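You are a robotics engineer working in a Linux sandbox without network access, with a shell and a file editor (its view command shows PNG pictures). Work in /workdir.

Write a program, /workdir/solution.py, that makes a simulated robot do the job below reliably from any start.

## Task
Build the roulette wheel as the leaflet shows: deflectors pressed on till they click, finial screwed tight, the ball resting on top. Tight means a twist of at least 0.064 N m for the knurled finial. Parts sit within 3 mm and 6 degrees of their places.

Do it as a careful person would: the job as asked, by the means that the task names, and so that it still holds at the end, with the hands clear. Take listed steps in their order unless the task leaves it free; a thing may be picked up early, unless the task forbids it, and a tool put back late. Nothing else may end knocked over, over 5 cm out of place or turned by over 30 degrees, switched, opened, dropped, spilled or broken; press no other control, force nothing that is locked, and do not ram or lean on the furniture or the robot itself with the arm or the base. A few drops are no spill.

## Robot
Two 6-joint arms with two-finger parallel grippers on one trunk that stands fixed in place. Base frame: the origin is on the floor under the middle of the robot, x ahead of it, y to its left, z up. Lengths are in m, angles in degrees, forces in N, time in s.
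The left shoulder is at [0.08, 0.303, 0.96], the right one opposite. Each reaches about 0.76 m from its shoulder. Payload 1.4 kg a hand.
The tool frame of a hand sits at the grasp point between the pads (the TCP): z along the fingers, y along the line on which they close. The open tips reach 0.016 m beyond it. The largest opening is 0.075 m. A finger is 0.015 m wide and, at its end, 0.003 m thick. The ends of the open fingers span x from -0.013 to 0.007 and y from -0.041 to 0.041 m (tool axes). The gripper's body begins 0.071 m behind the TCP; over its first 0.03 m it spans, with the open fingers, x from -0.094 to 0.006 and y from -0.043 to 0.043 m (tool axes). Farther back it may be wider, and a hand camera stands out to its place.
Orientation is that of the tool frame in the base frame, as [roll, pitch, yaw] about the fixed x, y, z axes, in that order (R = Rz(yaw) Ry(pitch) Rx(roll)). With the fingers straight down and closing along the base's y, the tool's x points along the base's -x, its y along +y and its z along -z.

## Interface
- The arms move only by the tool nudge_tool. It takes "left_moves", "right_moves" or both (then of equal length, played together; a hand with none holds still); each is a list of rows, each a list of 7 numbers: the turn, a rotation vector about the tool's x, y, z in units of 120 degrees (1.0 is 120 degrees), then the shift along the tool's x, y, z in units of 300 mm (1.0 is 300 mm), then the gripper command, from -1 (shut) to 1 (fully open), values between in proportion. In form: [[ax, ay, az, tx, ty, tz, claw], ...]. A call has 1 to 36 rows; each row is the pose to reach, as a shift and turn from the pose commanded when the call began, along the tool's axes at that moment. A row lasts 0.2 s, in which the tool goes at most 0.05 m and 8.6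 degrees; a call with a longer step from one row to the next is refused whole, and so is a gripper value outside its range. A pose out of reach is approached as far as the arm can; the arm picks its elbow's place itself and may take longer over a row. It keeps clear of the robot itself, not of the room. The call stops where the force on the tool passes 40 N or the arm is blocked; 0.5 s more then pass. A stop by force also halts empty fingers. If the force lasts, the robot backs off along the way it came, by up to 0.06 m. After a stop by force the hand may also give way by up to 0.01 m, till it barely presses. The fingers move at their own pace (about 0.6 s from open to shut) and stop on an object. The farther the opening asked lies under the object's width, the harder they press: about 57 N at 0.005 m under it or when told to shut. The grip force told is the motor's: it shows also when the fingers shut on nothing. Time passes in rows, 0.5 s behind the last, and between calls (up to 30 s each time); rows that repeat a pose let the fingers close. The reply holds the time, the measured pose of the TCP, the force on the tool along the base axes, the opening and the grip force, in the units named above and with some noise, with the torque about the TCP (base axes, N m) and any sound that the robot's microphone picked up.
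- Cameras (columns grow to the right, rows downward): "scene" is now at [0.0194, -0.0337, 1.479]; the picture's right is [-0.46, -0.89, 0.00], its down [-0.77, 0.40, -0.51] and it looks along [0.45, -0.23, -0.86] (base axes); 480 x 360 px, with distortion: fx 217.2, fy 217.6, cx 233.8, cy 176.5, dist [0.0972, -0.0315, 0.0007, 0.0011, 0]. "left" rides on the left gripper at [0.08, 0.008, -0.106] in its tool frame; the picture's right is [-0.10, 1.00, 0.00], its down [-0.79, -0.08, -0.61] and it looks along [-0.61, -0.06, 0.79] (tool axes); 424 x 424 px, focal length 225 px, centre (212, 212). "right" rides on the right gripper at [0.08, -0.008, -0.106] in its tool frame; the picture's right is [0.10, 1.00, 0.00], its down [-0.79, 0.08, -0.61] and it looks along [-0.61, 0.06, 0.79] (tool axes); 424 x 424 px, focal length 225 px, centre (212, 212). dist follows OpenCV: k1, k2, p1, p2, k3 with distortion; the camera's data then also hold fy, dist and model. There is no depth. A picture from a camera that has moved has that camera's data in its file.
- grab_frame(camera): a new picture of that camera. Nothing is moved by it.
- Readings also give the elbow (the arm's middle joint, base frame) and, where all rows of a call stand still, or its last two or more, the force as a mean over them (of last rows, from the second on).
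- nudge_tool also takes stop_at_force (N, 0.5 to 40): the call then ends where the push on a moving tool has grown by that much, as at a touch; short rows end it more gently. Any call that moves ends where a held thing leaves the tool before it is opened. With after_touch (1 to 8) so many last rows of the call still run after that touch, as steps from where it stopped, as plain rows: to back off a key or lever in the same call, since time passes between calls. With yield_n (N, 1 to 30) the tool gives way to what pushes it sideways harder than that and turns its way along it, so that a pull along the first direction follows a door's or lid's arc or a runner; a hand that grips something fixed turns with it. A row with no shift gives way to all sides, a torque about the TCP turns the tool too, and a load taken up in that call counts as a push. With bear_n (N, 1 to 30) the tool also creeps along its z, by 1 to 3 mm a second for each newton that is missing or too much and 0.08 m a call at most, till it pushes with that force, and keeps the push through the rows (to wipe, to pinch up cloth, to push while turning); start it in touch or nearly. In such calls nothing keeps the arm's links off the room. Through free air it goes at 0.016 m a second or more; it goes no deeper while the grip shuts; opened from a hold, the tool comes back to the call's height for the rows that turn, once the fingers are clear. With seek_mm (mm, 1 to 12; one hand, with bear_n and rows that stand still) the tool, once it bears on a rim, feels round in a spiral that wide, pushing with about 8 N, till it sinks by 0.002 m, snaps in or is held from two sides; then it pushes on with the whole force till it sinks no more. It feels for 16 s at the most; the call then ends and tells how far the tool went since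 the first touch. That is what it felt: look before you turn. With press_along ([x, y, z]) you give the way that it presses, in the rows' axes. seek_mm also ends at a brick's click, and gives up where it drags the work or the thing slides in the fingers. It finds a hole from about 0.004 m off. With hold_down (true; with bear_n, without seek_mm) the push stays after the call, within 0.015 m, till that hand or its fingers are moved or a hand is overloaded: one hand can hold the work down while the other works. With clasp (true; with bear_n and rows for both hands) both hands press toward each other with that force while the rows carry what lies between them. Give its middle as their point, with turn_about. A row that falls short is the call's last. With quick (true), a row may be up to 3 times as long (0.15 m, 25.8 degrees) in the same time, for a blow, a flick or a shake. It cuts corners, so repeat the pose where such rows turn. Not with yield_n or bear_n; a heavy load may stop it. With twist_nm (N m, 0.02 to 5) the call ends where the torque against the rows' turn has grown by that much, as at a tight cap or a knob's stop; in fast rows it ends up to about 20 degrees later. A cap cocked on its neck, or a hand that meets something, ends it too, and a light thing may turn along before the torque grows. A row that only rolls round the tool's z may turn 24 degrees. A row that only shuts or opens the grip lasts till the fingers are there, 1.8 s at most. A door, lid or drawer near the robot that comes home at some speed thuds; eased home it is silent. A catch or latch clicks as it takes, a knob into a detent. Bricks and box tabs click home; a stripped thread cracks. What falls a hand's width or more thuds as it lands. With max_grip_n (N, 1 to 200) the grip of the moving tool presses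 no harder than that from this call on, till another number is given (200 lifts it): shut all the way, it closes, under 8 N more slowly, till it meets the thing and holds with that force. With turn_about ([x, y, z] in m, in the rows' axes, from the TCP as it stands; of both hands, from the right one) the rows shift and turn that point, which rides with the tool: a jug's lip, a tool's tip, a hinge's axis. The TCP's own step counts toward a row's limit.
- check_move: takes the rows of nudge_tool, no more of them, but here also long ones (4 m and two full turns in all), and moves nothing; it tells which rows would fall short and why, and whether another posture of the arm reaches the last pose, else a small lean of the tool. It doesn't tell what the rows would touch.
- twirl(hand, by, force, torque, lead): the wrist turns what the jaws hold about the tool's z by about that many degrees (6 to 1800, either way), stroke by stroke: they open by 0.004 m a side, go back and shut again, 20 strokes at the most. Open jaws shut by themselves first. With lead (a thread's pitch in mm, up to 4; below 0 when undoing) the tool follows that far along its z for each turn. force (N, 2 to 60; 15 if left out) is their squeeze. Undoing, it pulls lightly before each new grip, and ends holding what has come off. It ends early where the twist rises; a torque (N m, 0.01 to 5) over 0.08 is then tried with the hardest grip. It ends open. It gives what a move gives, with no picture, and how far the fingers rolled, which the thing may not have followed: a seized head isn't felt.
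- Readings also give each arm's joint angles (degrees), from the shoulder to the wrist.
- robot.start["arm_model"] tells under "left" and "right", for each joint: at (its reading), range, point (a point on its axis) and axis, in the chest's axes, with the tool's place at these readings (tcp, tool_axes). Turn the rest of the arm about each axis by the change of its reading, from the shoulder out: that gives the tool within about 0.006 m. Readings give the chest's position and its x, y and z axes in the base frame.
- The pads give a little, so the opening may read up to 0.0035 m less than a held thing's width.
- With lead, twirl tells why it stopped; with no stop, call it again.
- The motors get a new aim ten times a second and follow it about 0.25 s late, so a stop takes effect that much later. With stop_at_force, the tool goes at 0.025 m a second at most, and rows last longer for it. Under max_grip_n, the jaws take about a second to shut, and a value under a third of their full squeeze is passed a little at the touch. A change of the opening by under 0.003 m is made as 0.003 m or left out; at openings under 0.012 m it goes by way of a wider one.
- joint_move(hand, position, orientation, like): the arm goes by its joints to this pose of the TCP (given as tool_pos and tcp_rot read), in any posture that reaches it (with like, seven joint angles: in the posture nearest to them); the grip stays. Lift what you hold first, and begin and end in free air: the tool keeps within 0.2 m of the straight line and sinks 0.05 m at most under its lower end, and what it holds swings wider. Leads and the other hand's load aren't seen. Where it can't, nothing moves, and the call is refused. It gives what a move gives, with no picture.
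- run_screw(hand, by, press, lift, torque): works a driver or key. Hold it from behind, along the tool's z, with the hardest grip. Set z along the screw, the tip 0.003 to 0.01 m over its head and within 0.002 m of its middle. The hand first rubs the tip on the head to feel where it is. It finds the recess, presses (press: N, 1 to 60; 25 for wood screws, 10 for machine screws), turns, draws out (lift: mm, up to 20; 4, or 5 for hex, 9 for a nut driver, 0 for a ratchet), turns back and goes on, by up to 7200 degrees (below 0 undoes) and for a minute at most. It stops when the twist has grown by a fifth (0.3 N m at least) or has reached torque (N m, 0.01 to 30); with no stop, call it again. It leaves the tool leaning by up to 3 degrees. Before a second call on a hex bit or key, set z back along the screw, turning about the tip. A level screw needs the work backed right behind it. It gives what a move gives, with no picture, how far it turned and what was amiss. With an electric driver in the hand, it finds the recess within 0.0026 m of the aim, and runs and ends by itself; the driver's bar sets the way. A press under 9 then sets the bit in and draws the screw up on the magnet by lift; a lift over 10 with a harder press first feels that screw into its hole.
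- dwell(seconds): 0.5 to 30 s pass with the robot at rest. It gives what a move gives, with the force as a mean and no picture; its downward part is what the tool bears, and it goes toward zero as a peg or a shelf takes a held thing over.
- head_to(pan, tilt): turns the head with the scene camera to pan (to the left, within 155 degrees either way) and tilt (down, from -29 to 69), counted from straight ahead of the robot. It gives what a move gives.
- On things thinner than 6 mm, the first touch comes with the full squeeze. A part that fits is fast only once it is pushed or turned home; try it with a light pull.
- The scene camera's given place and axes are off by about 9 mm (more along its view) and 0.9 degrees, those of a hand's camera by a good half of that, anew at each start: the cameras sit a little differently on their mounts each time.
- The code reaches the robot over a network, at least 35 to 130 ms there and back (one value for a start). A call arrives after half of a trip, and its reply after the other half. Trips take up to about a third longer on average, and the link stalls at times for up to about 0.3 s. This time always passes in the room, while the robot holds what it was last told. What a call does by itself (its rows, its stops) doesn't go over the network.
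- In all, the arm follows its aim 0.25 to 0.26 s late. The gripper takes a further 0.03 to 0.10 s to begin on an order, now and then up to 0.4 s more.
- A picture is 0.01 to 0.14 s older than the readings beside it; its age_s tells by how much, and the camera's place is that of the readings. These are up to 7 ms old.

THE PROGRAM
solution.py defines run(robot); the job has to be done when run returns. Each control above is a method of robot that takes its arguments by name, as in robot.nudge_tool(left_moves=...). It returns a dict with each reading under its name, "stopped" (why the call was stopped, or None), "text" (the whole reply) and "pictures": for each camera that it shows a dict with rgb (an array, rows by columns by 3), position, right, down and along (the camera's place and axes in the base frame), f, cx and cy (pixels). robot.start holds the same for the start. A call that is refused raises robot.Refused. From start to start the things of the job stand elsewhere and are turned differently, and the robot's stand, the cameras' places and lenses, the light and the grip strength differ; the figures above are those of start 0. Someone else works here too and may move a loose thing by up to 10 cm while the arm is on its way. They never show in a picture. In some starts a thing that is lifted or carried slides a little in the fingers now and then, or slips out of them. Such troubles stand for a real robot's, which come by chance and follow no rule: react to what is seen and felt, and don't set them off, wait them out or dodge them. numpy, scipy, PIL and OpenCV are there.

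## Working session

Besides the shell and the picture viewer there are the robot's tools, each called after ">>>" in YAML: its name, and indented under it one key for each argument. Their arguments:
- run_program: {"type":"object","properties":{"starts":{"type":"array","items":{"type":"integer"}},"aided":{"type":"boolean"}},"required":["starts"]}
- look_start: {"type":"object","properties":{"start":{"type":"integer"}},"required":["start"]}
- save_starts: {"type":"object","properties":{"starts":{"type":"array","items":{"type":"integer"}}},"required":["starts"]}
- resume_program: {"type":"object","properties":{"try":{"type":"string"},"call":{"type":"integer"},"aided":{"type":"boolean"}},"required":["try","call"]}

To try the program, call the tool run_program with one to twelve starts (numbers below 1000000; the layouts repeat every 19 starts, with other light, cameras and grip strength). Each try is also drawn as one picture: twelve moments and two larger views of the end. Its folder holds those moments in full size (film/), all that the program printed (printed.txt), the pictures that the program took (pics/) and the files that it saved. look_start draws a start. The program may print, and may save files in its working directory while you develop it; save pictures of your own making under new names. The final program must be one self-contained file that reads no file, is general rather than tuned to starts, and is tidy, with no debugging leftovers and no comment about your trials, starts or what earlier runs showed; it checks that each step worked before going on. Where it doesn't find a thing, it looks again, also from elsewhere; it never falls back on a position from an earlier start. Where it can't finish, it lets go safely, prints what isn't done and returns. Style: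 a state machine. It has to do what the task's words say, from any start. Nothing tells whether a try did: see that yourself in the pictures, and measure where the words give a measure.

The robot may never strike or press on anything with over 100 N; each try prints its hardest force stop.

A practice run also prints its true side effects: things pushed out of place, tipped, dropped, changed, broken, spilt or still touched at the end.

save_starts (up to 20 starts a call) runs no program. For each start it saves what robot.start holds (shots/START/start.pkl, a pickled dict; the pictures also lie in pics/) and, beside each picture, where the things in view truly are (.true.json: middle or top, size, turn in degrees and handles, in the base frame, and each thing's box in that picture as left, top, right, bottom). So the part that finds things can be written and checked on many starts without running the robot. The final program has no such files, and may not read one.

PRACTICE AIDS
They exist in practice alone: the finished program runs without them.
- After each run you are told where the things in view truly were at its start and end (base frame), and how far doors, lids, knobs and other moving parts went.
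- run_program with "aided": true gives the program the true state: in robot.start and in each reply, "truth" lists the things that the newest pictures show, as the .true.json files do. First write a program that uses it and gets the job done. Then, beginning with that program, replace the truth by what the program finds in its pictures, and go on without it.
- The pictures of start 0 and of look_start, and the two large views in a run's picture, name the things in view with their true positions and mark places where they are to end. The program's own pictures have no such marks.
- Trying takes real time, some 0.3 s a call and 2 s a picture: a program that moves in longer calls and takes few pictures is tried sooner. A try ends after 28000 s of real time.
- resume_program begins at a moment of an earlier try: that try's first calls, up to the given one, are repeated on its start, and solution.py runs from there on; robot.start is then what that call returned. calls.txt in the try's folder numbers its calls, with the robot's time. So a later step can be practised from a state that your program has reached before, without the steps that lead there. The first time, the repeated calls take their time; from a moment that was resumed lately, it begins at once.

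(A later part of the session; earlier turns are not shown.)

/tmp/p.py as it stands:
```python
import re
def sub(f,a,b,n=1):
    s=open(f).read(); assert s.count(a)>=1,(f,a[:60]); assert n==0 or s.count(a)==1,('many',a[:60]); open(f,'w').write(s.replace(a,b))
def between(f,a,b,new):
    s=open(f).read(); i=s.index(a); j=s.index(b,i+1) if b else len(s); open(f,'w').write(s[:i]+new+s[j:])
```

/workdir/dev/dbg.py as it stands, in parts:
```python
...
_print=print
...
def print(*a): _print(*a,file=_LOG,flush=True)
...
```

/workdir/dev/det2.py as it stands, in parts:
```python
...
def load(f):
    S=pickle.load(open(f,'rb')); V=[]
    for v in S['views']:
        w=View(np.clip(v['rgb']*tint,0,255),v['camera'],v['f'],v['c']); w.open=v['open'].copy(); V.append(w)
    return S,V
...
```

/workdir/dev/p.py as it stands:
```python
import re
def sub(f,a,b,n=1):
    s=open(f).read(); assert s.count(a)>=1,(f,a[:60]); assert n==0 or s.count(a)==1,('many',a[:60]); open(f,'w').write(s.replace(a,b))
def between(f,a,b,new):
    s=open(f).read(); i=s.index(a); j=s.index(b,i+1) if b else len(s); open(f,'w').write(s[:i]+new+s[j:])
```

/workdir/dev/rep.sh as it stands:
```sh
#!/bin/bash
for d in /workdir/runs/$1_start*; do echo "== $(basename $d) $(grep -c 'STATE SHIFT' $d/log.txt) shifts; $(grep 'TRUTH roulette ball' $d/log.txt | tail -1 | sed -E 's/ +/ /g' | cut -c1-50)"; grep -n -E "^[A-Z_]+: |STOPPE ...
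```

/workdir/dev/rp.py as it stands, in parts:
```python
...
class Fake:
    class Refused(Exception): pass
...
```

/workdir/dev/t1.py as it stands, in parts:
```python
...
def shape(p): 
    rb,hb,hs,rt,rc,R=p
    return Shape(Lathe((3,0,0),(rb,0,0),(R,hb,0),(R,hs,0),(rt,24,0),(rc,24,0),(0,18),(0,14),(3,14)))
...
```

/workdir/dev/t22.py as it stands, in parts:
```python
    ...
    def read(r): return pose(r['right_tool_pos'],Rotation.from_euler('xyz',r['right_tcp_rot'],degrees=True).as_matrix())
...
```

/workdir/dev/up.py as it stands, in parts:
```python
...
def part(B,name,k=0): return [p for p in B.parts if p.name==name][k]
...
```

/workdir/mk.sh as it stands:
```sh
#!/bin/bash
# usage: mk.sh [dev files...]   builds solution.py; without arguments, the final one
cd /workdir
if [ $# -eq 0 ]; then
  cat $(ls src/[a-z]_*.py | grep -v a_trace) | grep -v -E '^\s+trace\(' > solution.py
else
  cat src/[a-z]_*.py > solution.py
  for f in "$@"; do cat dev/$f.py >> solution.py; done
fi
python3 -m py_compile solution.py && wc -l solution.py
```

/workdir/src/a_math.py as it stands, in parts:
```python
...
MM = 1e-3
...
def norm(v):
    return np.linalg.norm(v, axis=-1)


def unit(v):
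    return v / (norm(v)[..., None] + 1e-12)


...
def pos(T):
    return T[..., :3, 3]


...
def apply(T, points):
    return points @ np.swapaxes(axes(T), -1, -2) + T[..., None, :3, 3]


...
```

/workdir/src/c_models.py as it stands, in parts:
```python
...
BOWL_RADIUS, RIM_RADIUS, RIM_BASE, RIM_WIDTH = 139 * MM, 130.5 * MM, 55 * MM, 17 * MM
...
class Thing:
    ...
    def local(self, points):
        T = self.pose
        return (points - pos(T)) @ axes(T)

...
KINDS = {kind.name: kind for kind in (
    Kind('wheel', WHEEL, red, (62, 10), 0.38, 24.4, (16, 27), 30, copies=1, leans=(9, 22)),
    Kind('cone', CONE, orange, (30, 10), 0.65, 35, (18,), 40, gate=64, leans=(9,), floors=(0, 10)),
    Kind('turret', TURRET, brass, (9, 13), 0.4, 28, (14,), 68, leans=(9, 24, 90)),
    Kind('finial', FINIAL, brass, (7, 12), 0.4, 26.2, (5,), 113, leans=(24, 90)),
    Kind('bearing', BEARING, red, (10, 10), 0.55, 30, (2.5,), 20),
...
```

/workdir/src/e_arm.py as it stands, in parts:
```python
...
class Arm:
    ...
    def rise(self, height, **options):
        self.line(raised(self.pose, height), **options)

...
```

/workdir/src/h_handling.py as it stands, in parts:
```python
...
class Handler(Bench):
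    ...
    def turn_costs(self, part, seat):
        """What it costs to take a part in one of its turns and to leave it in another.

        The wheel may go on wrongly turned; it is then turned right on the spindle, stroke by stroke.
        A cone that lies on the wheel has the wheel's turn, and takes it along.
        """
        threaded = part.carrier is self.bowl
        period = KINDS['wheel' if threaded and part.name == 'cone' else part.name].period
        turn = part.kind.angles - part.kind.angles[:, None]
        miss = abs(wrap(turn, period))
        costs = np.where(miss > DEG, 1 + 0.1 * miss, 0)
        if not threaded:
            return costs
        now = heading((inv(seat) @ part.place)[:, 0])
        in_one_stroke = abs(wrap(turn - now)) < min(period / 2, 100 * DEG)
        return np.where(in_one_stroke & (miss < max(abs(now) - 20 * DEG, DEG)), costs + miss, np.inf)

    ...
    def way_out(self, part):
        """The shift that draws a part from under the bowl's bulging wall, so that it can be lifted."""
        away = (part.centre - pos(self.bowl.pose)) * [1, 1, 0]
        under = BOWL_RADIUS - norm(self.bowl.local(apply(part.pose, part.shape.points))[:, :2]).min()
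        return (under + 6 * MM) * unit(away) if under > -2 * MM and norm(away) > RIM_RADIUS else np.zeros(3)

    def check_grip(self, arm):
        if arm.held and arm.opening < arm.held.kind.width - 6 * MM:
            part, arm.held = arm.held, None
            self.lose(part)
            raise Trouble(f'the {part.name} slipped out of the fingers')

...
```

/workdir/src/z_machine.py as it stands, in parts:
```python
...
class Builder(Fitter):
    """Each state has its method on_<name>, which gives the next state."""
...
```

```bash
cd /workdir; dev/rep.sh 070; grep -l "Again" dev/*.py; cat $(grep -l "class Again" dev/*.py | grep -v rp.py | head -1); sed -n '1,22p' src/f_bench.py
```

```text
== 070_start112 0 shifts; 
332:VERIFY: the cone is not at its seat
353:VERIFY: the cone is not at its seat
374:VERIFY: the cone is not at its seat
== 070_start96 0 shifts; 
282:PICK: the cone does not show under the hand
290:The cone is not where it seemed to be.
347:VERIFY: the cone is not at its seat
dev/only_scramble.py
dev/rp.py

class Again:
    def __init__(s,robot,start): s.r=robot; s.start=start; s.Refused=robot.Refused
    def __getattr__(s,n): return getattr(s.r,n)
def _truth(b,names):
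    for t in [r for n,kw,r,_ in ROBOT.log if n=='grab_frame'][-1].get('truth') or []:
        if any(n in t['name'] for n in names): print('SCR',t['name'],t['centre'],t['yaw'],t['tilt'])
def _heap(b,top,under,offset,height):
    part=[p for p in b.loose() if p.name==top][0]; best=None
    for low in [p for p in b.loose() if p.name==under]:
        for a in range(0,360,90):
            T=upright(apply(low.pose@upright((0,0,0),a*DEG),np.array([offset])*MM)[0]*[1,1,0]+(TABLE+height*MM)*UP)
            if clearance(apply(T,part.shape.points),b.things(part,low))<0.01: continue
            for arm in b.arms:
                takes=b.take_costs(arm,part); puts=b.grasp_costs(arm,part,T,without=[low])
                tot=takes.min(0)+puts.min(0); c=tot.argmin(); i,j=takes[:,c].argmin(),puts[:,c].argmin()
                if np.isfinite(tot[c]) and (best is None or tot[c]<best[0].cost): best=Carry(tot[c],part,arm,(i,c),T@part.kind.turns[j-i]),low
    if best is None: print('SCR no way',top,under); return
    carry,low=best; arm=carry.arm; b.inspect(low); b.inspect(part); b.pick(carry); b.see_held(arm.view())
    T=carry.goal@inv(part.place); b.travel(arm,raised(T,0.04)); arm.settle(raised(T,0.01),MM); arm.settle(raised(T,0.002),MM)
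    b.release(arm,b.GAP); part.carrier=None; part.place=carry.goal; arm.rise(0.06); arm.view(); _truth(b,[top,under])
def _edge(b,name):
    part=[p for p in b.loose() if p.name==name][0]; kind=part.kind; b.inspect(part)
    carry=b.plan_relay(part,{arm:0.05*b.take_costs(arm,part) for arm in b.arms},None,pose([-kind.height/2,0,kind.radius],rot([0,math.pi/2,0])))
    if not carry.part: print('SCR no way',name); return
    b.pick(carry); b.set_down(carry); carry.arm.view(); _truth(b,[name])
_fit=Builder.on_fit; _OFF=[]
def _f(self):
    if self.carry.part.name=='cross' and _OFF: _OFF.pop(); self.carry.goal=self.carry.goal@upright((0,0,0),14*DEG)
    return _fit(self)
Builder.on_fit=_f
def run(robot):
    global ROBOT,B
    ROBOT=Rec(robot); b=Builder(ROBOT)
    try:
        b.on_start(); b.on_find_bowl(); b.on_survey()
        for job in _JOBS[int(abs(robot.start['head pan, tilt'][0])*10)%len(_JOBS)]:
            try: (_heap if len(job)>1 else _edge)(b,*job)
            except Trouble as t: print('SCR trouble',t)
        b.use(None)
        for arm in b.arms: arm.set_opening(0.075)
        start=dict(robot.start); start.update(b.arms[1].reply); start['head pan, tilt']=robot.start['head pan, tilt']
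        start['pictures']={s:ROBOT.grab_frame(camera=s)['pictures'][s] for s in ('left','right')}
        B=Builder(Again(ROBOT,start))
        for new,old in zip(B.arms,b.arms): new.command,new.sag,new.taken_up,new.play=old.command,old.sag,old.taken_up,old.play
        print('SCR fresh'); B.run()
        _print('left',[k.name for k,_ in B.todo],'cpu',int(time.process_time()))
    except Exception: print(traceback.format_exc()); _print(traceback.format_exc()[-400:])
    pickle.dump((robot.start,ROBOT.log,ROBOT.marks),open('log.pkl','wb'))
_JOBS=[[('collar',),('spacer',)],[('collar','cross',(17,21,0),8),('spacer',)]]


# ------------------------------------------------------------------------- the bench and its motions

class Bench:
    """What is known of the table, and the moves and looks that do not touch anything."""
    PARKED = np.array([55, -20, 100, 80, 0, 0]) * DEG
    HINT = 0.65    # From this share of a kind's least score, a fit is worth another look.

    def __init__(self, robot):
        self.robot = robot
        self.calibration = Calibration()
        self.arms = [Arm(robot, side, self.calibration) for side in ('right', 'left')]
        self.bowl, self.leaflet, self.stand = Thing(BOWL), Thing(LEAFLET, name='leaflet'), Thing(STAND, name='stand')
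        self.parts = [Part(kind) for kind in KINDS.values() for _ in range(4 if kind.name == 'deflector' else 1)]
        self.leads, self.suspects, self.mistaken, self.bad_spots = [], [], {}, []
        self.ground, self.border = [], None
        self.working = None
        self.calibrated = set()
        self.bowl_found, self.bowl_places = False, []    # where it stood before it was drawn aside
        self.random = np.random.default_rng(0)
```

```bash
cd /workdir && cat > dev/only_resume.py <<'E'

class Again:
    def __init__(s,robot,start,log): s.r=robot; s.start=start; s.Refused=robot.Refused; s.log=list(log)
    def __getattr__(s,name):
        if not s.log: KINDS['wheel'].leans=_LEANS; return getattr(s.r,name)
        def call(**kw):
            n,_,rep,_=s.log.pop(0); assert n==name,(n,name,len(s.log))
            if 'refused' in rep: raise s.Refused(rep['refused'])
            return rep
        return call
_LEANS=KINDS['wheel'].leans; _run=run
def run(robot):
    best=None
    for r,call in _RESUMES:
        start,log,_=pickle.load(open(f'/workdir/runs/{r}/log.pkl','rb'))
        d=abs([x[2]['clock'] for x in log[:call] if 'clock' in x[2]][-1]-robot.start['clock'])
        if best is None or d<best[0]: best=d,start,log[:call]
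    _print('clock gap',best[0]); KINDS['wheel'].leans=()
    _run(Again(robot,*best[1:]))
_RESUMES=[('069_start112',202),('069_start96',196)]
E
./mk.sh dbg only_twist only_resume; sed -n '200,203p' runs/069_start112/calls.txt; sed -n '195,198p' runs/069_start96/calls.txt
```

```text
2544 solution.py
200 349.1 s nudge_tool
201 351.0 s nudge_tool
202 353.0 s nudge_tool
203 354.9 s nudge_tool
195 364.9 s nudge_tool
196 367.9 s nudge_tool
197 368.0 s grab_frame
198 371.3 s nudge_tool
```

>>> resume_program:
  try: "069_start112"
  call: 202
  aided: true

```text
start 112: the program ran to its end; ended at 591 s after 161 calls; force stops 0; side effects: none; picture: runs/071_start112/film.png
truly, at the start (base frame, m): roulette bowl middle [0.475, -0.33, 0.797], turned -90.0 degrees; ball bearing middle [0.348, -0.518, 0.74], turned -33.0 degrees; numbered wheel middle [0.588, -0.67, 0.752], turned -43.0 degrees; wooden cone middle [0.581, -0.073, 0.758], turned -162.0 degrees; brass turret middle [0.38, -0.074, 0.747], turned -2.0 degrees; cross handle middle [0.554, -0.106, 0.741], turned -104.0 degrees; red collar middle [0.554, 0.029, 0.738], turned 55.0 degrees; roulette ball middle [0.421, -0.549, 0.753], turned -83.0 degrees; knurled finial middle [0.408, 0.003, 0.747], turned -118.0 degrees; diamond deflector middle [0.481, 0.035, 0.74], turned 83.0 degrees; diamond deflector middle [0.656, -0.066, 0.74], turned 4.0 degrees; diamond deflector middle [0.542, 0.112, 0.74], turned -130.0 degrees; diamond deflector middle [0.475, -0.056, 0.74], turned -163.0 degrees; ball stand middle [0.421, -0.549, 0.741], turned -83.0 degrees; price card middle [0.628, 0.675, 0.96], turned -62.0 degrees
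truly, at the end (base frame, m): roulette bowl middle [0.475, -0.33, 0.797], turned -90.0 degrees; numbered wheel middle [0.474, -0.33, 0.782], turned -88.0 degrees; wooden cone middle [0.474, -0.33, 0.789], turned -29.0 degrees; brass turret middle [0.38, -0.074, 0.747], turned -2.0 degrees; cross handle middle [0.554, -0.106, 0.74], turned -104.0 degrees; red collar middle [0.554, 0.029, 0.738], turned 55.0 degrees; roulette ball middle [0.421, -0.549, 0.753], turned -83.0 degrees; knurled finial middle [0.408, 0.003, 0.747], turned -118.0 degrees; diamond deflector middle [0.481, 0.035, 0.74], turned 83.0 degrees; diamond deflector middle [0.656, -0.066, 0.74], turned 4.0 degrees; diamond deflector middle [0.475, -0.056, 0.74], turned -163.0 degrees; ball stand middle [0.421, -0.549, 0.741], turned -83.0 degrees
clock gap 0.0
left [] cpu 84
```

>>> resume_program:
  try: "069_start96"
  call: 196
  aided: true

```text
start 96: the program ran to its end; ended at 709 s after 255 calls; force stops 0; side effects: none; picture: runs/072_start96/film.png
truly, at the start (base frame, m): roulette bowl middle [0.393, -0.383, 0.797], turned -93.0 degrees; ball bearing middle [0.295, -0.694, 0.74], turned 114.0 degrees; numbered wheel middle [0.45, -0.681, 0.752], turned -89.0 degrees; wooden cone middle [0.556, -0.096, 0.755], turned 133.0 degrees; brass turret middle [0.492, 0.017, 0.747], turned -102.0 degrees; cross handle middle [0.532, -0.16, 0.741], turned -102.0 degrees; red collar middle [0.507, 0.053, 0.738], turned 150.0 degrees; roulette ball middle [0.262, -0.577, 0.753], turned -104.0 degrees; knurled finial middle [0.385, -0.049, 0.747], turned -178.0 degrees; diamond deflector middle [0.411, -0.189, 0.74], turned -124.0 degrees; diamond deflector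 middle [0.393, 0.051, 0.74], turned 53.0 degrees; diamond deflector middle [0.374, -0.143, 0.74], turned 102.0 degrees; ball stand middle [0.262, -0.577, 0.741], turned -104.0 degrees; brown chip carrier middle [0.506, 0.67, 0.87], turned -60.0 degrees; price card middle [0.672, 0.545, 0.837], turned -60.0 degrees
truly, at the end (base frame, m): roulette bowl middle [0.442, -0.455, 0.797], turned -99.0 degrees; numbered wheel middle [0.442, -0.455, 0.782], turned -100.0 degrees; wooden cone middle [0.442, -0.455, 0.789], turned 116.0 degrees; brass turret middle [0.492, 0.017, 0.747], turned -102.0 degrees; cross handle middle [0.532, -0.16, 0.74], turned -103.0 degrees; red collar middle [0.507, 0.053, 0.738], turned 150.0 degrees; roulette ball middle [0.262, -0.577, 0.753], turned -104.0 degrees; knurled finial middle [0.385, -0.049, 0.747], turned -178.0 degrees; diamond deflector middle [0.393, 0.051, 0.74], turned 53.0 degrees; ball stand middle [0.262, -0.577, 0.741], turned -104.0 degrees
clock gap 0.0
left [] cpu 83
```

```bash
cd /workdir; dev/rep.sh 071; dev/rep.sh 072; python3 - <<'E'
import pickle,numpy as np
np.set_printoptions(suppress=True,precision=3,linewidth=200)
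st,log,marks=pickle.load(open('/workdir/runs/072_start96/log.pkl','rb'))
for n in range(200,222):
    name,kw,r,_=log[n-1]
    if name=='grab_frame': print(n,[(t['name'].split()[-1],(np.array(t['centre'])*1e3).round().tolist(),t['yaw'],t['tilt']) for t in r.get('truth') or [] if 'bowl' in t['name'] or 'numbered' in t['name']])
    else: print(n,len(kw.get('right_moves',[])),r['right_tool_pos'],r['right_tcp_rot'],r['right_force'],r['right_gripper_width'],r.get('heard'))
E
sed -n '/    def detours/,/    def travel/p' src/f_bench.py
```

```text
== 071_start112 0 shifts; 
264:   STOPPED stopped in row 6 (right hand): the held thing left the tool; the commanded pose  call 201
265:FIT: the right arm was stopped: stopped in row 6 (right hand): the held thing left the tool; the commanded
267:RECOVER: the wheel slipped out of the fingers
374:VERIFY: the cone is not at its seat
395:VERIFY: the cone is not at its seat
416:VERIFY: the cone is not at its seat
== 072_start96 0 shifts; 
6:FIND_BOWL: the right camera did not see the bowl where it was
304:FIT: the wheel did not go on
395:VERIFY: the cone is not at its seat
416:VERIFY: the cone is not at its seat
200 [('bowl', [453.0, -464.0, 797.0], -93.0, 0), ('wheel', [450.0, -681.0, 752.0], -89.0, 0)]
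201 6 [0.4513, -0.6741, 0.8288] [-178.8, 19.8, 150.3] [-3.4, 3.2, 0.2] 0.0347 None
202 2 [0.4523, -0.6757, 0.829] [-178.8, 20.0, 150.3] [4.0, -3.1, 0.0] 0.0398 None
203 [('bowl', [453.0, -464.0, 797.0], -93.0, 0), ('wheel', [450.0, -681.0, 752.0], -89.0, 0)]
204 6 [0.4484, -0.6799, 0.7958] [-178.6, 20.0, 150.3] [-0.3, 0.4, 1.8] 0.0398 None
205 [('bowl', [453.0, -464.0, 797.0], -93.0, 0), ('wheel', [450.0, -681.0, 752.0], -89.0, 0)]
206 5 [0.4475, -0.6783, 0.7737] [-178.5, 19.9, 150.1] [0.1, 0.4, 0.3] 0.0398 None
207 [('bowl', [453.0, -464.0, 797.0], -93.0, 0), ('wheel', [450.0, -681.0, 752.0], -89.0, 0)]
208 1 [0.4483, -0.6763, 0.7665] [-178.9, 19.4, 150.2] [-1.0, 1.6, 0.1] 0.0398 None
209 1 [0.4499, -0.6763, 0.7675] [-178.6, 20.0, 150.5] [-1.1, 1.3, 0.0] 0.0398 None
210 1 [0.4503, -0.6767, 0.7691] [-178.6, 20.0, 150.5] [-0.9, 1.2, 0.3] 0.0398 None
211 [('bowl', [453.0, -464.0, 797.0], -93.0, 0), ('wheel', [450.0, -681.0, 752.0], -89.0, 0)]
212 2 [0.4505, -0.6772, 0.77] [-178.4, 20.1, 150.6] [1.0, 0.1, -1.0] 0.0218 None
213 5 [0.4465, -0.6879, 0.7705] [-178.8, 19.6, 150.3] [-1.7, 1.0, 0.0] 0.0218 None
214 7 [0.4446, -0.6848, 0.8015] [-179.0, 18.6, 150.3] [0.7, 0.4, -2.2] 0.0218 None
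215 7 [0.421, -0.6626, 0.9195] [-178.4, 17.9, 150.4] [-1.4, 2.1, -2.9] 0.0218 None
216 11 [0.4525, -0.461, 0.914] [-178.1, 21.0, 116.9] [4.7, -2.0, -2.3] 0.0218 None
217 [('bowl', [442.0, -455.0, 797.0], -99.0, 0), ('wheel', [451.0, -463.0, 898.0], -129.0, 0)]
218 6 [0.4513, -0.4625, 0.904] [-178.9, 19.9, 122.7] [1.4, 0.1, -2.0] 0.0218 None
219 1 [0.4538, -0.4617, 0.9046] [-179.1, 20.3, 123.1] [2.9, -0.8, -0.8] 0.0218 None
220 1 [0.454, -0.4603, 0.9043] [-179.3, 20.0, 123.0] [0.2, -0.2, -2.2] 0.0218 None
221 [('bowl', [442.0, -455.0, 797.0], -99.0, 0), ('wheel', [453.0, -462.0, 889.0], -122.0, 1)]
    def detours(self, arm, T):
        """Postures above a pose and nearer to the shoulder, with what each costs."""
        up, back = grid([0, 0.03, 0.07, 0.12, 0.18], [0, 0.03, 0.08, 0.16]).T
        inward = -level(heading(pos(T) - arm.chain.base))
        q = arm.joints_for(pose(pos(T) + np.outer(up, UP) + np.outer(back, inward), axes(T)))
        usable = arm.chain.slack(q) > min(2 * DEG, arm.chain.slack(q[0]) - 1e-6)
        strain = np.maximum(arm.chain.strain(q) - arm.chain.strain(q[0]), 0)
        return q[usable], (up + 1.3 * back + 0.2 * strain)[usable]

    def travel(self, arm, goal, margin=0.022, pace=1.0):
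```

```bash
cd /workdir && grep -h -E "STAGED|^twist" runs/071_start112/log.txt runs/072_start96/log.txt runs/070_start*/log.txt | tr '\n' ';'; python3 - <<'E'
exec(open('dev/p.py').read())
f='src/h_handling.py'
sub(f,'''        if not threaded:
            arm.rise(0.04)
            self.check_grip(arm)
''','''        if not threaded:
            arm.rise(0.08 if out.any() else 0.04)
            self.check_grip(arm)
''')
sub(f,'''        """The shift that draws a part from under the bowl's bulging wall, so that it can be lifted."""
        away = (part.centre - pos(self.bowl.pose)) * [1, 1, 0]
        under = BOWL_RADIUS - norm(self.bowl.local(apply(part.pose, part.shape.points))[:, :2]).min()
        return (under + 6 * MM) * unit(away) if under > -2 * MM and norm(away) > RIM_RADIUS else np.zeros(3)
''','''        """The shift that draws a part from under the bowl's bulging wall, so that it can be lifted past the rim."""
        away = (part.centre - pos(self.bowl.pose)) * [1, 1, 0]
        apart = norm(self.bowl.local(apply(part.pose, part.shape.points))[:, :2]).min() - BOWL_RADIUS
        return (2 * self.GAP - apart) * unit(away) if apart < self.GAP and norm(away) > RIM_RADIUS else np.zeros(3)
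''')
E
cat > dev/only_stop.py <<'E'

_i2=Builder.__init__
def _i3(self,robot):
    _i2(self,robot); self.todo=[s for s in self.todo if s[0].name!='cone']
Builder.__init__=_i3
E
./mk.sh dbg only_twist only_stop only_resume
```

```text
STAGED -130;twist 89.98 False #253;twist 90.24 True #255;twist -7.61 False #300;twist 90.26 True #302;twist 34.78 True #323;twist 6.92 True #341;twist 1.90 True #361;STAGED -30;twist -29.21 True #373;twist -29.05 True #412;twist -7.89 True #431;twist -1.52 True #449;STAGED -130;twist 89.91 False #240;twist 90.07 True #242;twist -7.76 False #274;twist 90.15 True #276;twist 88.01 True #295;twist 11.94 True #313;twist 1.60 True #332;STAGED -30;twist -29.82 True #232;twist -29.82 True #292;twist -1.84 True #310;2549 solution.py
```

>>> resume_program:
  try: "069_start96"
  call: 196
  aided: true

```text
start 96: the program ran to its end; ended at 474 s after 59 calls; force stops 0; side effects: none; picture: runs/073_start96/film.png
truly, at the start (base frame, m): roulette bowl middle [0.393, -0.383, 0.797], turned -93.0 degrees; ball bearing middle [0.295, -0.694, 0.74], turned 114.0 degrees; numbered wheel middle [0.45, -0.681, 0.752], turned -89.0 degrees; wooden cone middle [0.556, -0.096, 0.755], turned 133.0 degrees; brass turret middle [0.492, 0.017, 0.747], turned -102.0 degrees; cross handle middle [0.532, -0.16, 0.741], turned -102.0 degrees; red collar middle [0.507, 0.053, 0.738], turned 150.0 degrees; roulette ball middle [0.262, -0.577, 0.753], turned -104.0 degrees; knurled finial middle [0.385, -0.049, 0.747], turned -178.0 degrees; diamond deflector middle [0.411, -0.189, 0.74], turned -124.0 degrees; diamond deflector middle [0.393, 0.051, 0.74], turned 53.0 degrees; diamond deflector middle [0.374, -0.143, 0.74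], turned 102.0 degrees; ball stand middle [0.262, -0.577, 0.741], turned -104.0 degrees; brown chip carrier middle [0.506, 0.67, 0.87], turned -60.0 degrees; price card middle [0.672, 0.545, 0.837], turned -60.0 degrees
truly, at the end (base frame, m): roulette bowl middle [0.453, -0.464, 0.797], turned -93.0 degrees; numbered wheel middle [0.453, -0.464, 0.782], turned -122.0 degrees; wooden cone middle [0.513, -0.254, 0.749], turned 101.0 degrees; brass turret middle [0.492, 0.017, 0.747], turned -102.0 degrees; cross handle middle [0.532, -0.16, 0.74], turned -103.0 degrees; red collar middle [0.507, 0.053, 0.738], turned 150.0 degrees; roulette ball middle [0.262, -0.577, 0.753], turned -104.0 degrees; knurled finial middle [0.385, -0.049, 0.747], turned -178.0 degrees; ball stand middle [0.262, -0.577, 0.741], turned -104.0 degrees
clock gap 0.0
left [] cpu 62
```

```bash
cd /workdir && dev/rep.sh 073 && ./mk.sh && md5sum solution.py && mkdir -p dev/bak/s074 && cp src/*.py solution.py dev/bak/s074/ && (python3 -m pyflakes solution.py 2>&1 | head) ; awk 'length>120' solution.py | wc -l; grep -n -E "trace|truth|open\(|pickle" solution.py; diff dev/bak/s068/solution.py solution.py
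```

```text
== 073_start96 0 shifts; 
6:FIND_BOWL: the right camera did not see the bowl where it was
2430 solution.py
422ef5b14d01542399a110534e383dee  solution.py
python3.13: No module named pyflakes
0
667:    def trace(self, edges, T):
679:        return self.agreement(*self.trace(edges, T), blur).sum(-1) / max(len(edges), 1)
682:        normals = self.trace(edges, T)[1]
703:        pixels, normals = self.trace(edges, T)
750:    blur = float(np.clip(view.focal * math.sqrt(np.trace(covariance[:2, :2])) / norm(view.eye - pos(prior)) / 5, 1, 3))
380c380
< RIM_RADIUS, RIM_BASE, RIM_WIDTH = 130.5 * MM, 55 * MM, 17 * MM
---
> BOWL_RADIUS, RIM_RADIUS, RIM_BASE, RIM_WIDTH = 139 * MM, 130.5 * MM, 55 * MM, 17 * MM
559c559
<     Kind('wheel', WHEEL, red, (62, 10), 0.38, 24.4, (16, 27), 30, copies=1),
---
>     Kind('wheel', WHEEL, red, (62, 10), 0.38, 24.4, (16, 27), 30, copies=1, leans=(9, 22)),
867c867
<     if kind.paint in (red, white) and found.count and tilt_of(found.pose) > 4 * DEG:
---
>     if kind.paint in (red, white) and kind.name != 'wheel' and found.count and tilt_of(found.pose) > 4 * DEG:
1690a1691
>         A cone that lies on the wheel has the wheel's turn, and takes it along.
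1691a1693,1694
>         threaded = part.carrier is self.bowl
>         period = KINDS['wheel' if threaded and part.name == 'cone' else part.name].period
1693c1696
<         miss = abs(wrap(turn, part.kind.period))
---
>         miss = abs(wrap(turn, period))
1695c1698
<         if part.carrier is not self.bowl:
---
>         if not threaded:
1698c1701
<         in_one_stroke = abs(wrap(turn - now)) < min(part.kind.period / 2, 100 * DEG)
---
>         in_one_stroke = abs(wrap(turn - now)) < min(period / 2, 100 * DEG)
1758c1761
<                   if not part.askew or part.carrier is self.bowl]
---
>                   if not part.askew or part.carrier is self.bowl or part.name == 'wheel']
1784c1787
<         if cone is None or arm.distance(wheel.centre) < self.FAR:
---
>         if cone is None or wheel.askew or arm.distance(wheel.centre) < self.FAR:
1901,1902c1904,1905
<         threaded = part.carrier is self.bowl
<         part.came_from = None if threaded or part.askew else part.pose
---
>         threaded, out = part.carrier is self.bowl, self.way_out(part)
>         part.came_from = None if threaded or part.askew else pose(out) @ part.pose
1904a1908,1909
>         if out.any():
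>             arm.line(pose(out + 4 * MM * UP) @ arm.pose, touching=True)
1906c1911
<             arm.rise(0.04)
---
>             arm.rise(0.08 if out.any() else 0.04)
1908a1914,1919
>     def way_out(self, part):
>         """The shift that draws a part from under the bowl's bulging wall, so that it can be lifted past the rim."""
>         away = (part.centre - pos(self.bowl.pose)) * [1, 1, 0]
>         apart = norm(self.bowl.local(apply(part.pose, part.shape.points))[:, :2]).min() - BOWL_RADIUS
>         return (2 * self.GAP - apart) * unit(away) if apart < self.GAP and norm(away) > RIM_RADIUS else np.zeros(3)
> 
2070a2082,2083
>         if part.name == 'wheel':    # It hides the bowl, which may have been moved.
>             self.bowl_found = False
2134,2137c2147,2153
<             turn = heading((inv(self.bowl.pose @ carry.goal) @ carry.part.pose)[:, 0])
<             self.swing_round(carry, turn, 0, self.offset(carry)[2], touching=True)
<             if carry.part.kind.copies == 36:
<                 self.twist(carry, self.offset(carry)[2] - 4 * MM)
---
>             turn, height = heading((inv(self.bowl.pose @ carry.goal) @ carry.part.pose)[:, 0]), self.offset(carry)[2]
>             if carry.part.name == 'cone' and height < self.SUNK:
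>                 height = -4 * MM
>                 carry.arm.rise(height, touching=True)
>             self.swing_round(carry, turn, 0, height, touching=True)
>             if carry.part.kind.copies == 36 and height > 0:
>                 self.twist(carry, height - 4 * MM)
2216c2232,2235
<         """Looks whether a part sits at its seat, or has dropped beyond the fingers; if not, notes where it is."""
---
>         """Looks whether a part sits at its seat, or has dropped beyond the fingers; if not, notes where it is.
> 
>         The cone may turn the wheel as it goes on, so the wheel's turn counts as its own.
>         """
2223,2225c2242,2245
<             if part.name == 'wheel':
<                 T = self.bowl.pose @ raised(carry.goal, height)
<                 twist, sure = wrap(heading(carry.goal[:, 0]) + wheel_turn(view, T)), green_pocket(view, T) is not None
---
>             if part.name in ('wheel', 'cone'):
>                 wheel = raised(carry.goal, height) if part.name == 'wheel' else pose(KINDS['wheel'].seat * UP)
>                 T = self.bowl.pose @ wheel
>                 twist, sure = wrap(heading(wheel[:, 0]) + wheel_turn(view, T)), green_pocket(view, T) is not None
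2297c2317
<             if part.askew:
---
>             if part.askew and part.name != 'wheel':
2315,2316c2335,2336
<         holding = any(arm.held for arm in self.arms)
<         if not self.bowl_found and not (holding and self.troubles > 1):
---
>         holding = [arm.held.name for arm in self.arms if arm.held]
>         if not self.bowl_found and not (holding and self.troubles > 1 or 'wheel' in holding):
```

>>> run_program:
  starts: [102,98,104,107,113]

```text
start 102: the program ran to its end; ended at 1881 s after 1058 calls; force stops 0; side effects: none; picture: runs/074_start102/film.png
truly, at the start (base frame, m): roulette bowl middle [0.554, 0.01, 0.797], turned -48.0 degrees; white spacer middle [0.586, -0.202, 0.741], turned 129.0 degrees; ball bearing middle [0.623, -0.265, 0.74], turned -68.0 degrees; numbered wheel middle [0.762, -0.201, 0.752], turned 44.0 degrees; wooden cone middle [0.345, 0.119, 0.749], turned -50.0 degrees; brass turret middle [0.316, 0.285, 0.747], turned 176.0 degrees; cross handle middle [0.422, 0.381, 0.74], turned -166.0 degrees; red collar middle [0.436, 0.214, 0.738], turned -38.0 degrees; knurled finial middle [0.377, 0.226, 0.747], turned -60.0 degrees; diamond deflector middle [0.464, 0.265, 0.74], turned 52.0 degrees; diamond deflector middle [0.407, 0.263, 0.74], turned 94.0 degrees; diamond deflector middle [0.482, 0.193, 0.74], turned 155.0 degrees; diamond deflector middle [0.439, 0.153, 0.74], turned 161.0 degrees
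truly, at the end (base frame, m): roulette bowl middle [0.552, 0.01, 0.797], turned -48.0 degrees; numbered wheel middle [0.552, 0.01, 0.782], turned -47.0 degrees; wooden cone middle [0.552, 0.01, 0.789], turned -88.0 degrees; brass turret middle [0.552, 0.01, 0.816], turned -142.0 degrees; cross handle middle [0.552, 0.009, 0.834], turned 133.0 degrees; red collar middle [0.552, 0.01, 0.843], turned -55.0 degrees; knurled finial middle [0.552, 0.01, 0.86], turned -87.0 degrees; diamond deflector middle [0.482, 0.087, 0.79], turned -49.0 degrees; diamond deflector middle [0.475, -0.06, 0.79], turned 132.0 degrees
FIT: the wheel sticks on the spindle
VERIFY: the wheel is not at its seat
The wheel is built.

start 98: the program ran to its end; ended at 1384 s after 830 calls; force stops 0; side effects: none; picture: runs/074_start98/film.png
truly, at the start (base frame, m): roulette bowl middle [0.368, -0.317, 0.797], turned -92.0 degrees; white spacer middle [0.429, -0.496, 0.741], turned -48.0 degrees; ball bearing middle [0.265, -0.645, 0.74], turned 24.0 degrees; numbered wheel middle [0.429, -0.66, 0.752], turned -112.0 degrees; wooden cone middle [0.346, -0.102, 0.755], turned -86.0 degrees; brass turret middle [0.571, -0.101, 0.747], turned -62.0 degrees; cross handle middle [0.421, -0.065, 0.74], turned -60.0 degrees; red collar middle [0.575, -0.142, 0.738], turned 55.0 degrees; roulette ball middle [0.258, -0.502, 0.753], turned -112.0 degrees; knurled finial middle [0.258, -0.124, 0.747], turned 122.0 degrees; diamond deflector middle [0.44, 0.014, 0.74], turned -98.0 degrees; diamond deflector middle [0.384, 0.105, 0.74], turned 0.0 degrees; diamond deflector middle [0.541, -0.01, 0.74], turned 96.0 degrees; ball stand middle [0.258, -0.502, 0.741],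 turned -112.0 degrees; brown chip carrier middle [0.506, 0.72, 0.87], turned -60.0 degrees
truly, at the end (base frame, m): roulette bowl middle [0.368, -0.317, 0.797], turned -92.0 degrees; numbered wheel middle [0.367, -0.317, 0.782], turned -91.0 degrees; wooden cone middle [0.367, -0.317, 0.789], turned 152.0 degrees; brass turret middle [0.368, -0.317, 0.816], turned -144.0 degrees; cross handle middle [0.367, -0.317, 0.834], turned -92.0 degrees; red collar middle [0.367, -0.317, 0.843], turned -101.0 degrees; knurled finial middle [0.368, -0.317, 0.86], turned 21.0 degrees; diamond deflector middle [0.471, -0.32, 0.79], turned -92.0 degrees; diamond deflector middle [0.371, -0.213, 0.79], turned -92.0 degrees; diamond deflector middle [0.364, -0.421, 0.79], turned -91.0 degrees; diamond deflector middle [0.264, -0.314, 0.79], turned 88.0 degrees; ball stand middle [0.257, -0.5, 0.741], turned -112.0 degrees
SET_DOWN: the cone did not get down to the table
The wheel is not where it seemed to be.
The wheel is built.

start 104: the program ran to its end; ended at 1204 s after 711 calls; force stops 0; side effects: none; picture: runs/074_start104/film.png
truly, at the start (base frame, m): roulette bowl middle [0.446, -0.32, 0.797], turned -87.0 degrees; white spacer middle [0.433, -0.596, 0.741], turned 105.0 degrees; ball bearing middle [0.305, -0.555, 0.74], turned 125.0 degrees; numbered wheel middle [0.601, -0.65, 0.752], turned 105.0 degrees; wooden cone middle [0.438, -0.068, 0.756], turned 70.0 degrees; brass turret middle [0.601, -0.092, 0.747], turned 179.0 degrees; cross handle middle [0.502, -0.121, 0.74], turned -92.0 degrees; red collar middle [0.509, -0.027, 0.738], turned -147.0 degrees; roulette ball middle [0.386, -0.509, 0.753], turned -88.0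 degrees; knurled finial middle [0.316, -0.062, 0.747], turned 155.0 degrees; diamond deflector middle [0.607, -0.033, 0.74], turned -48.0 degrees; diamond deflector middle [0.406, -0.123, 0.74], turned -66.0 degrees; diamond deflector middle [0.423, 0.034, 0.74], turned -105.0 degrees; ball stand middle [0.386, -0.509, 0.741], turned -88.0 degrees
truly, at the end (base frame, m): roulette bowl middle [0.446, -0.32, 0.797], turned -87.0 degrees; numbered wheel middle [0.446, -0.321, 0.782], turned -87.0 degrees; wooden cone middle [0.446, -0.321, 0.789], turned 123.0 degrees; brass turret middle [0.445, -0.32, 0.816], turned 151.0 degrees; cross handle middle [0.446, -0.32, 0.834], turned -86.0 degrees; red collar middle [0.446, -0.32, 0.843], turned 64.0 degrees; knurled finial middle [0.446, -0.32, 0.86], turned 77.0 degrees; diamond deflector middle [0.55, -0.315, 0.79], turned 92.0 degrees; diamond deflector middle [0.342, -0.326, 0.79], turned 91.0 degrees; diamond deflector middle [0.451, -0.424, 0.79], turned 93.0 degrees; ball stand middle [0.386, -0.509, 0.741], turned -88.0 degrees
VERIFY: the wheel is not at its seat
VERIFY: the wheel is not at its seat
The wheel is built.

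start 107: the program ran to its end; ended at 1110 s after 684 calls; force stops 0; side effects: none; picture: runs/074_start107/film.png
truly, at the start (base frame, m): roulette bowl middle [0.409, -0.33, 0.797], turned -88.0 degrees; white spacer middle [0.332, -0.606, 0.741], turned 21.0 degrees; ball bearing middle [0.252, -0.585, 0.74], turned -15.0 degrees; numbered wheel middle [0.483, -0.623, 0.752], turned -97.0 degrees; wooden cone middle [0.49, -0.05, 0.755], turned 139.0 degrees; brass turret middle [0.467, 0.107, 0.747], turned 163.0 degrees; cross handle middle [0.47, -0.115, 0.741], turned -90.0 degrees; red collar middle [0.374, 0.051, 0.738], turned 105.0 degrees; roulette ball middle [0.322, -0.543, 0.753], turned -85.0 degrees; knurled finial middle [0.286, -0.038, 0.747], turned 12.0 degrees; diamond deflector middle [0.392, -0.148, 0.74], turned -81.0 degrees; diamond deflector middle [0.474, 0.048, 0.74], turned 132.0 degrees; diamond deflector middle [0.417, 0.112, 0.74], turned -119.0 degrees; diamond deflector middle [0.37, -0.063, 0.74], turned 98.0 degrees; ball stand middle [0.322, -0.543, 0.741], turned -85.0 degrees; roulette leaflet middle [0.697, -0.283, 0.868], turned -96.0 degrees
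truly, at the end (base frame, m): roulette bowl middle [0.409, -0.33, 0.797], turned -89.0 degrees; numbered wheel middle [0.409, -0.329, 0.782], turned -89.0 degrees; wooden cone middle [0.409, -0.329, 0.789], turned 68.0 degrees; brass turret middle [0.409, -0.329, 0.816], turned 69.0 degrees; cross handle middle [0.409, -0.33, 0.834], turned -89.0 degrees; red collar middle [0.409, -0.33, 0.843], turned -4.0 degrees; knurled finial middle [0.409, -0.33, 0.86], turned -79.0 degrees; diamond deflector middle [0.406, -0.226, 0.79], turned -91.0 degrees; diamond deflector middle [0.305, -0.332, 0.79], turned 92.0 degrees; diamond deflector middle [0.412, -0.434, 0.79], turned -88.0 degrees; ball stand middle [0.323, -0.543, 0.741], turned -85.0 degrees
FIT: the right arm was stopped: stopped in row 6 (right hand): the held thing left the tool; the commanded pose is now the measured one
RECOVER: the turret slipped out of the fingers
The wheel is built.

start 113: the program ran to its end; ended at 1176 s after 723 calls; force stops 1, the hardest at 42 N; side effects: none; picture: runs/074_start113/film.png
truly, at the start (base frame, m): roulette bowl middle [0.375, -0.33, 0.797], turned -90.0 degrees; white spacer middle [0.322, -0.601, 0.741], turned -87.0 degrees; ball bearing middle [0.319, -0.655, 0.74], turned -78.0 degrees; numbered wheel middle [0.473, -0.578, 0.752], turned -93.0 degrees; wooden cone middle [0.346, -0.107, 0.755], turned 157.0 degrees; brass turret middle [0.51, -0.148, 0.747], turned -115.0 degrees; cross handle middle [0.42, -0.125, 0.741], turned -78.0 degrees; roulette ball middle [0.283, -0.505, 0.753], turned -88.0 degrees; knurled finial middle [0.387, 0.08, 0.747], turned -13.0 degrees; diamond deflector middle [0.5, 0.038, 0.74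], turned -80.0 degrees; diamond deflector middle [0.602, 0.035, 0.74], turned 12.0 degrees; diamond deflector middle [0.357, 0.003, 0.74], turned -42.0 degrees; ball stand middle [0.283, -0.505, 0.741], turned -88.0 degrees; price card middle [0.528, 0.675, 0.96], turned -62.0 degrees; brown chip carrier middle [0.506, 0.72, 0.87], turned -60.0 degrees; price card middle [0.672, 0.595, 0.837], turned -60.0 degrees
truly, at the end (base frame, m): roulette bowl middle [0.375, -0.33, 0.797], turned -90.0 degrees; numbered wheel middle [0.375, -0.33, 0.782], turned -90.0 degrees; wooden cone middle [0.375, -0.33, 0.789], turned -83.0 degrees; brass turret middle [0.375, -0.33, 0.816], turned 179.0 degrees; cross handle middle [0.375, -0.33, 0.834], turned -91.0 degrees; red collar middle [0.375, -0.33, 0.843], turned -140.0 degrees; roulette ball middle [0.375, -0.33, 0.878], turned 23.0 degrees; knurled finial middle [0.375, -0.33, 0.86], turned -161.0 degrees; diamond deflector middle [0.479, -0.33, 0.79], turned 90.0 degrees; diamond deflector middle [0.271, -0.33, 0.79], turned -90.0 degrees; diamond deflector middle [0.375, -0.434, 0.79], turned -90.0 degrees; ball stand middle [0.283, -0.505, 0.741], turned -88.0 degrees; price card middle [0.528, 0.675, 0.96], turned -62.0 degrees
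VERIFY: the wheel is not at its seat
The wheel is built.
```

```bash
cd /workdir && md5sum solution.py && cat > dev/ends2.py <<'E'
import sys,glob,cv2,numpy as np,os
cols=[]
for r in sys.argv[1:]:
  for d in sorted(glob.glob(f'/workdir/runs/{r}_start*'),key=lambda d:int(d.split('start')[-1])):
    F=sorted([f for f in glob.glob(d+'/pics/*.png') if 'scene' not in f],key=lambda f:int(os.path.basename(f).split('_')[0]))
    a=cv2.resize(cv2.imread(F[-1])[::-1,::-1][124:424,62:362],(390,390),interpolation=cv2.INTER_CUBIC); cv2.putText(a,d.split('/')[-1],(3,15),0,0.5,(0,255,255))
    film=cv2.imread(d+'/film.png'); print(d,sorted(os.listdir(d+'/film'))[-3:])
    cols.append(a)
cv2.imwrite('/workdir/pics/z.png',np.hstack(cols))
E
python3 dev/ends2.py 074; grep -v -E "(nudge_tool|grab_frame|head_to)$" runs/074_start113/calls.txt | head; cat runs/074_start113/printed.txt
```

```text
422ef5b14d01542399a110534e383dee  solution.py
/workdir/runs/074_start98 ['09_1020s.png', '10_1202s.png', '11_1384s.png']
/workdir/runs/074_start102 ['09_1288s.png', '10_1586s.png', '11_1881s.png']
/workdir/runs/074_start104 ['09_927s.png', '10_1043s.png', '11_1204s.png']
/workdir/runs/074_start107 ['09_889s.png', '10_994s.png', '11_1110s.png']
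/workdir/runs/074_start113 ['09_906s.png', '10_1017s.png', '11_1176s.png']
VERIFY: the wheel is not at its seat
The wheel is built.
```

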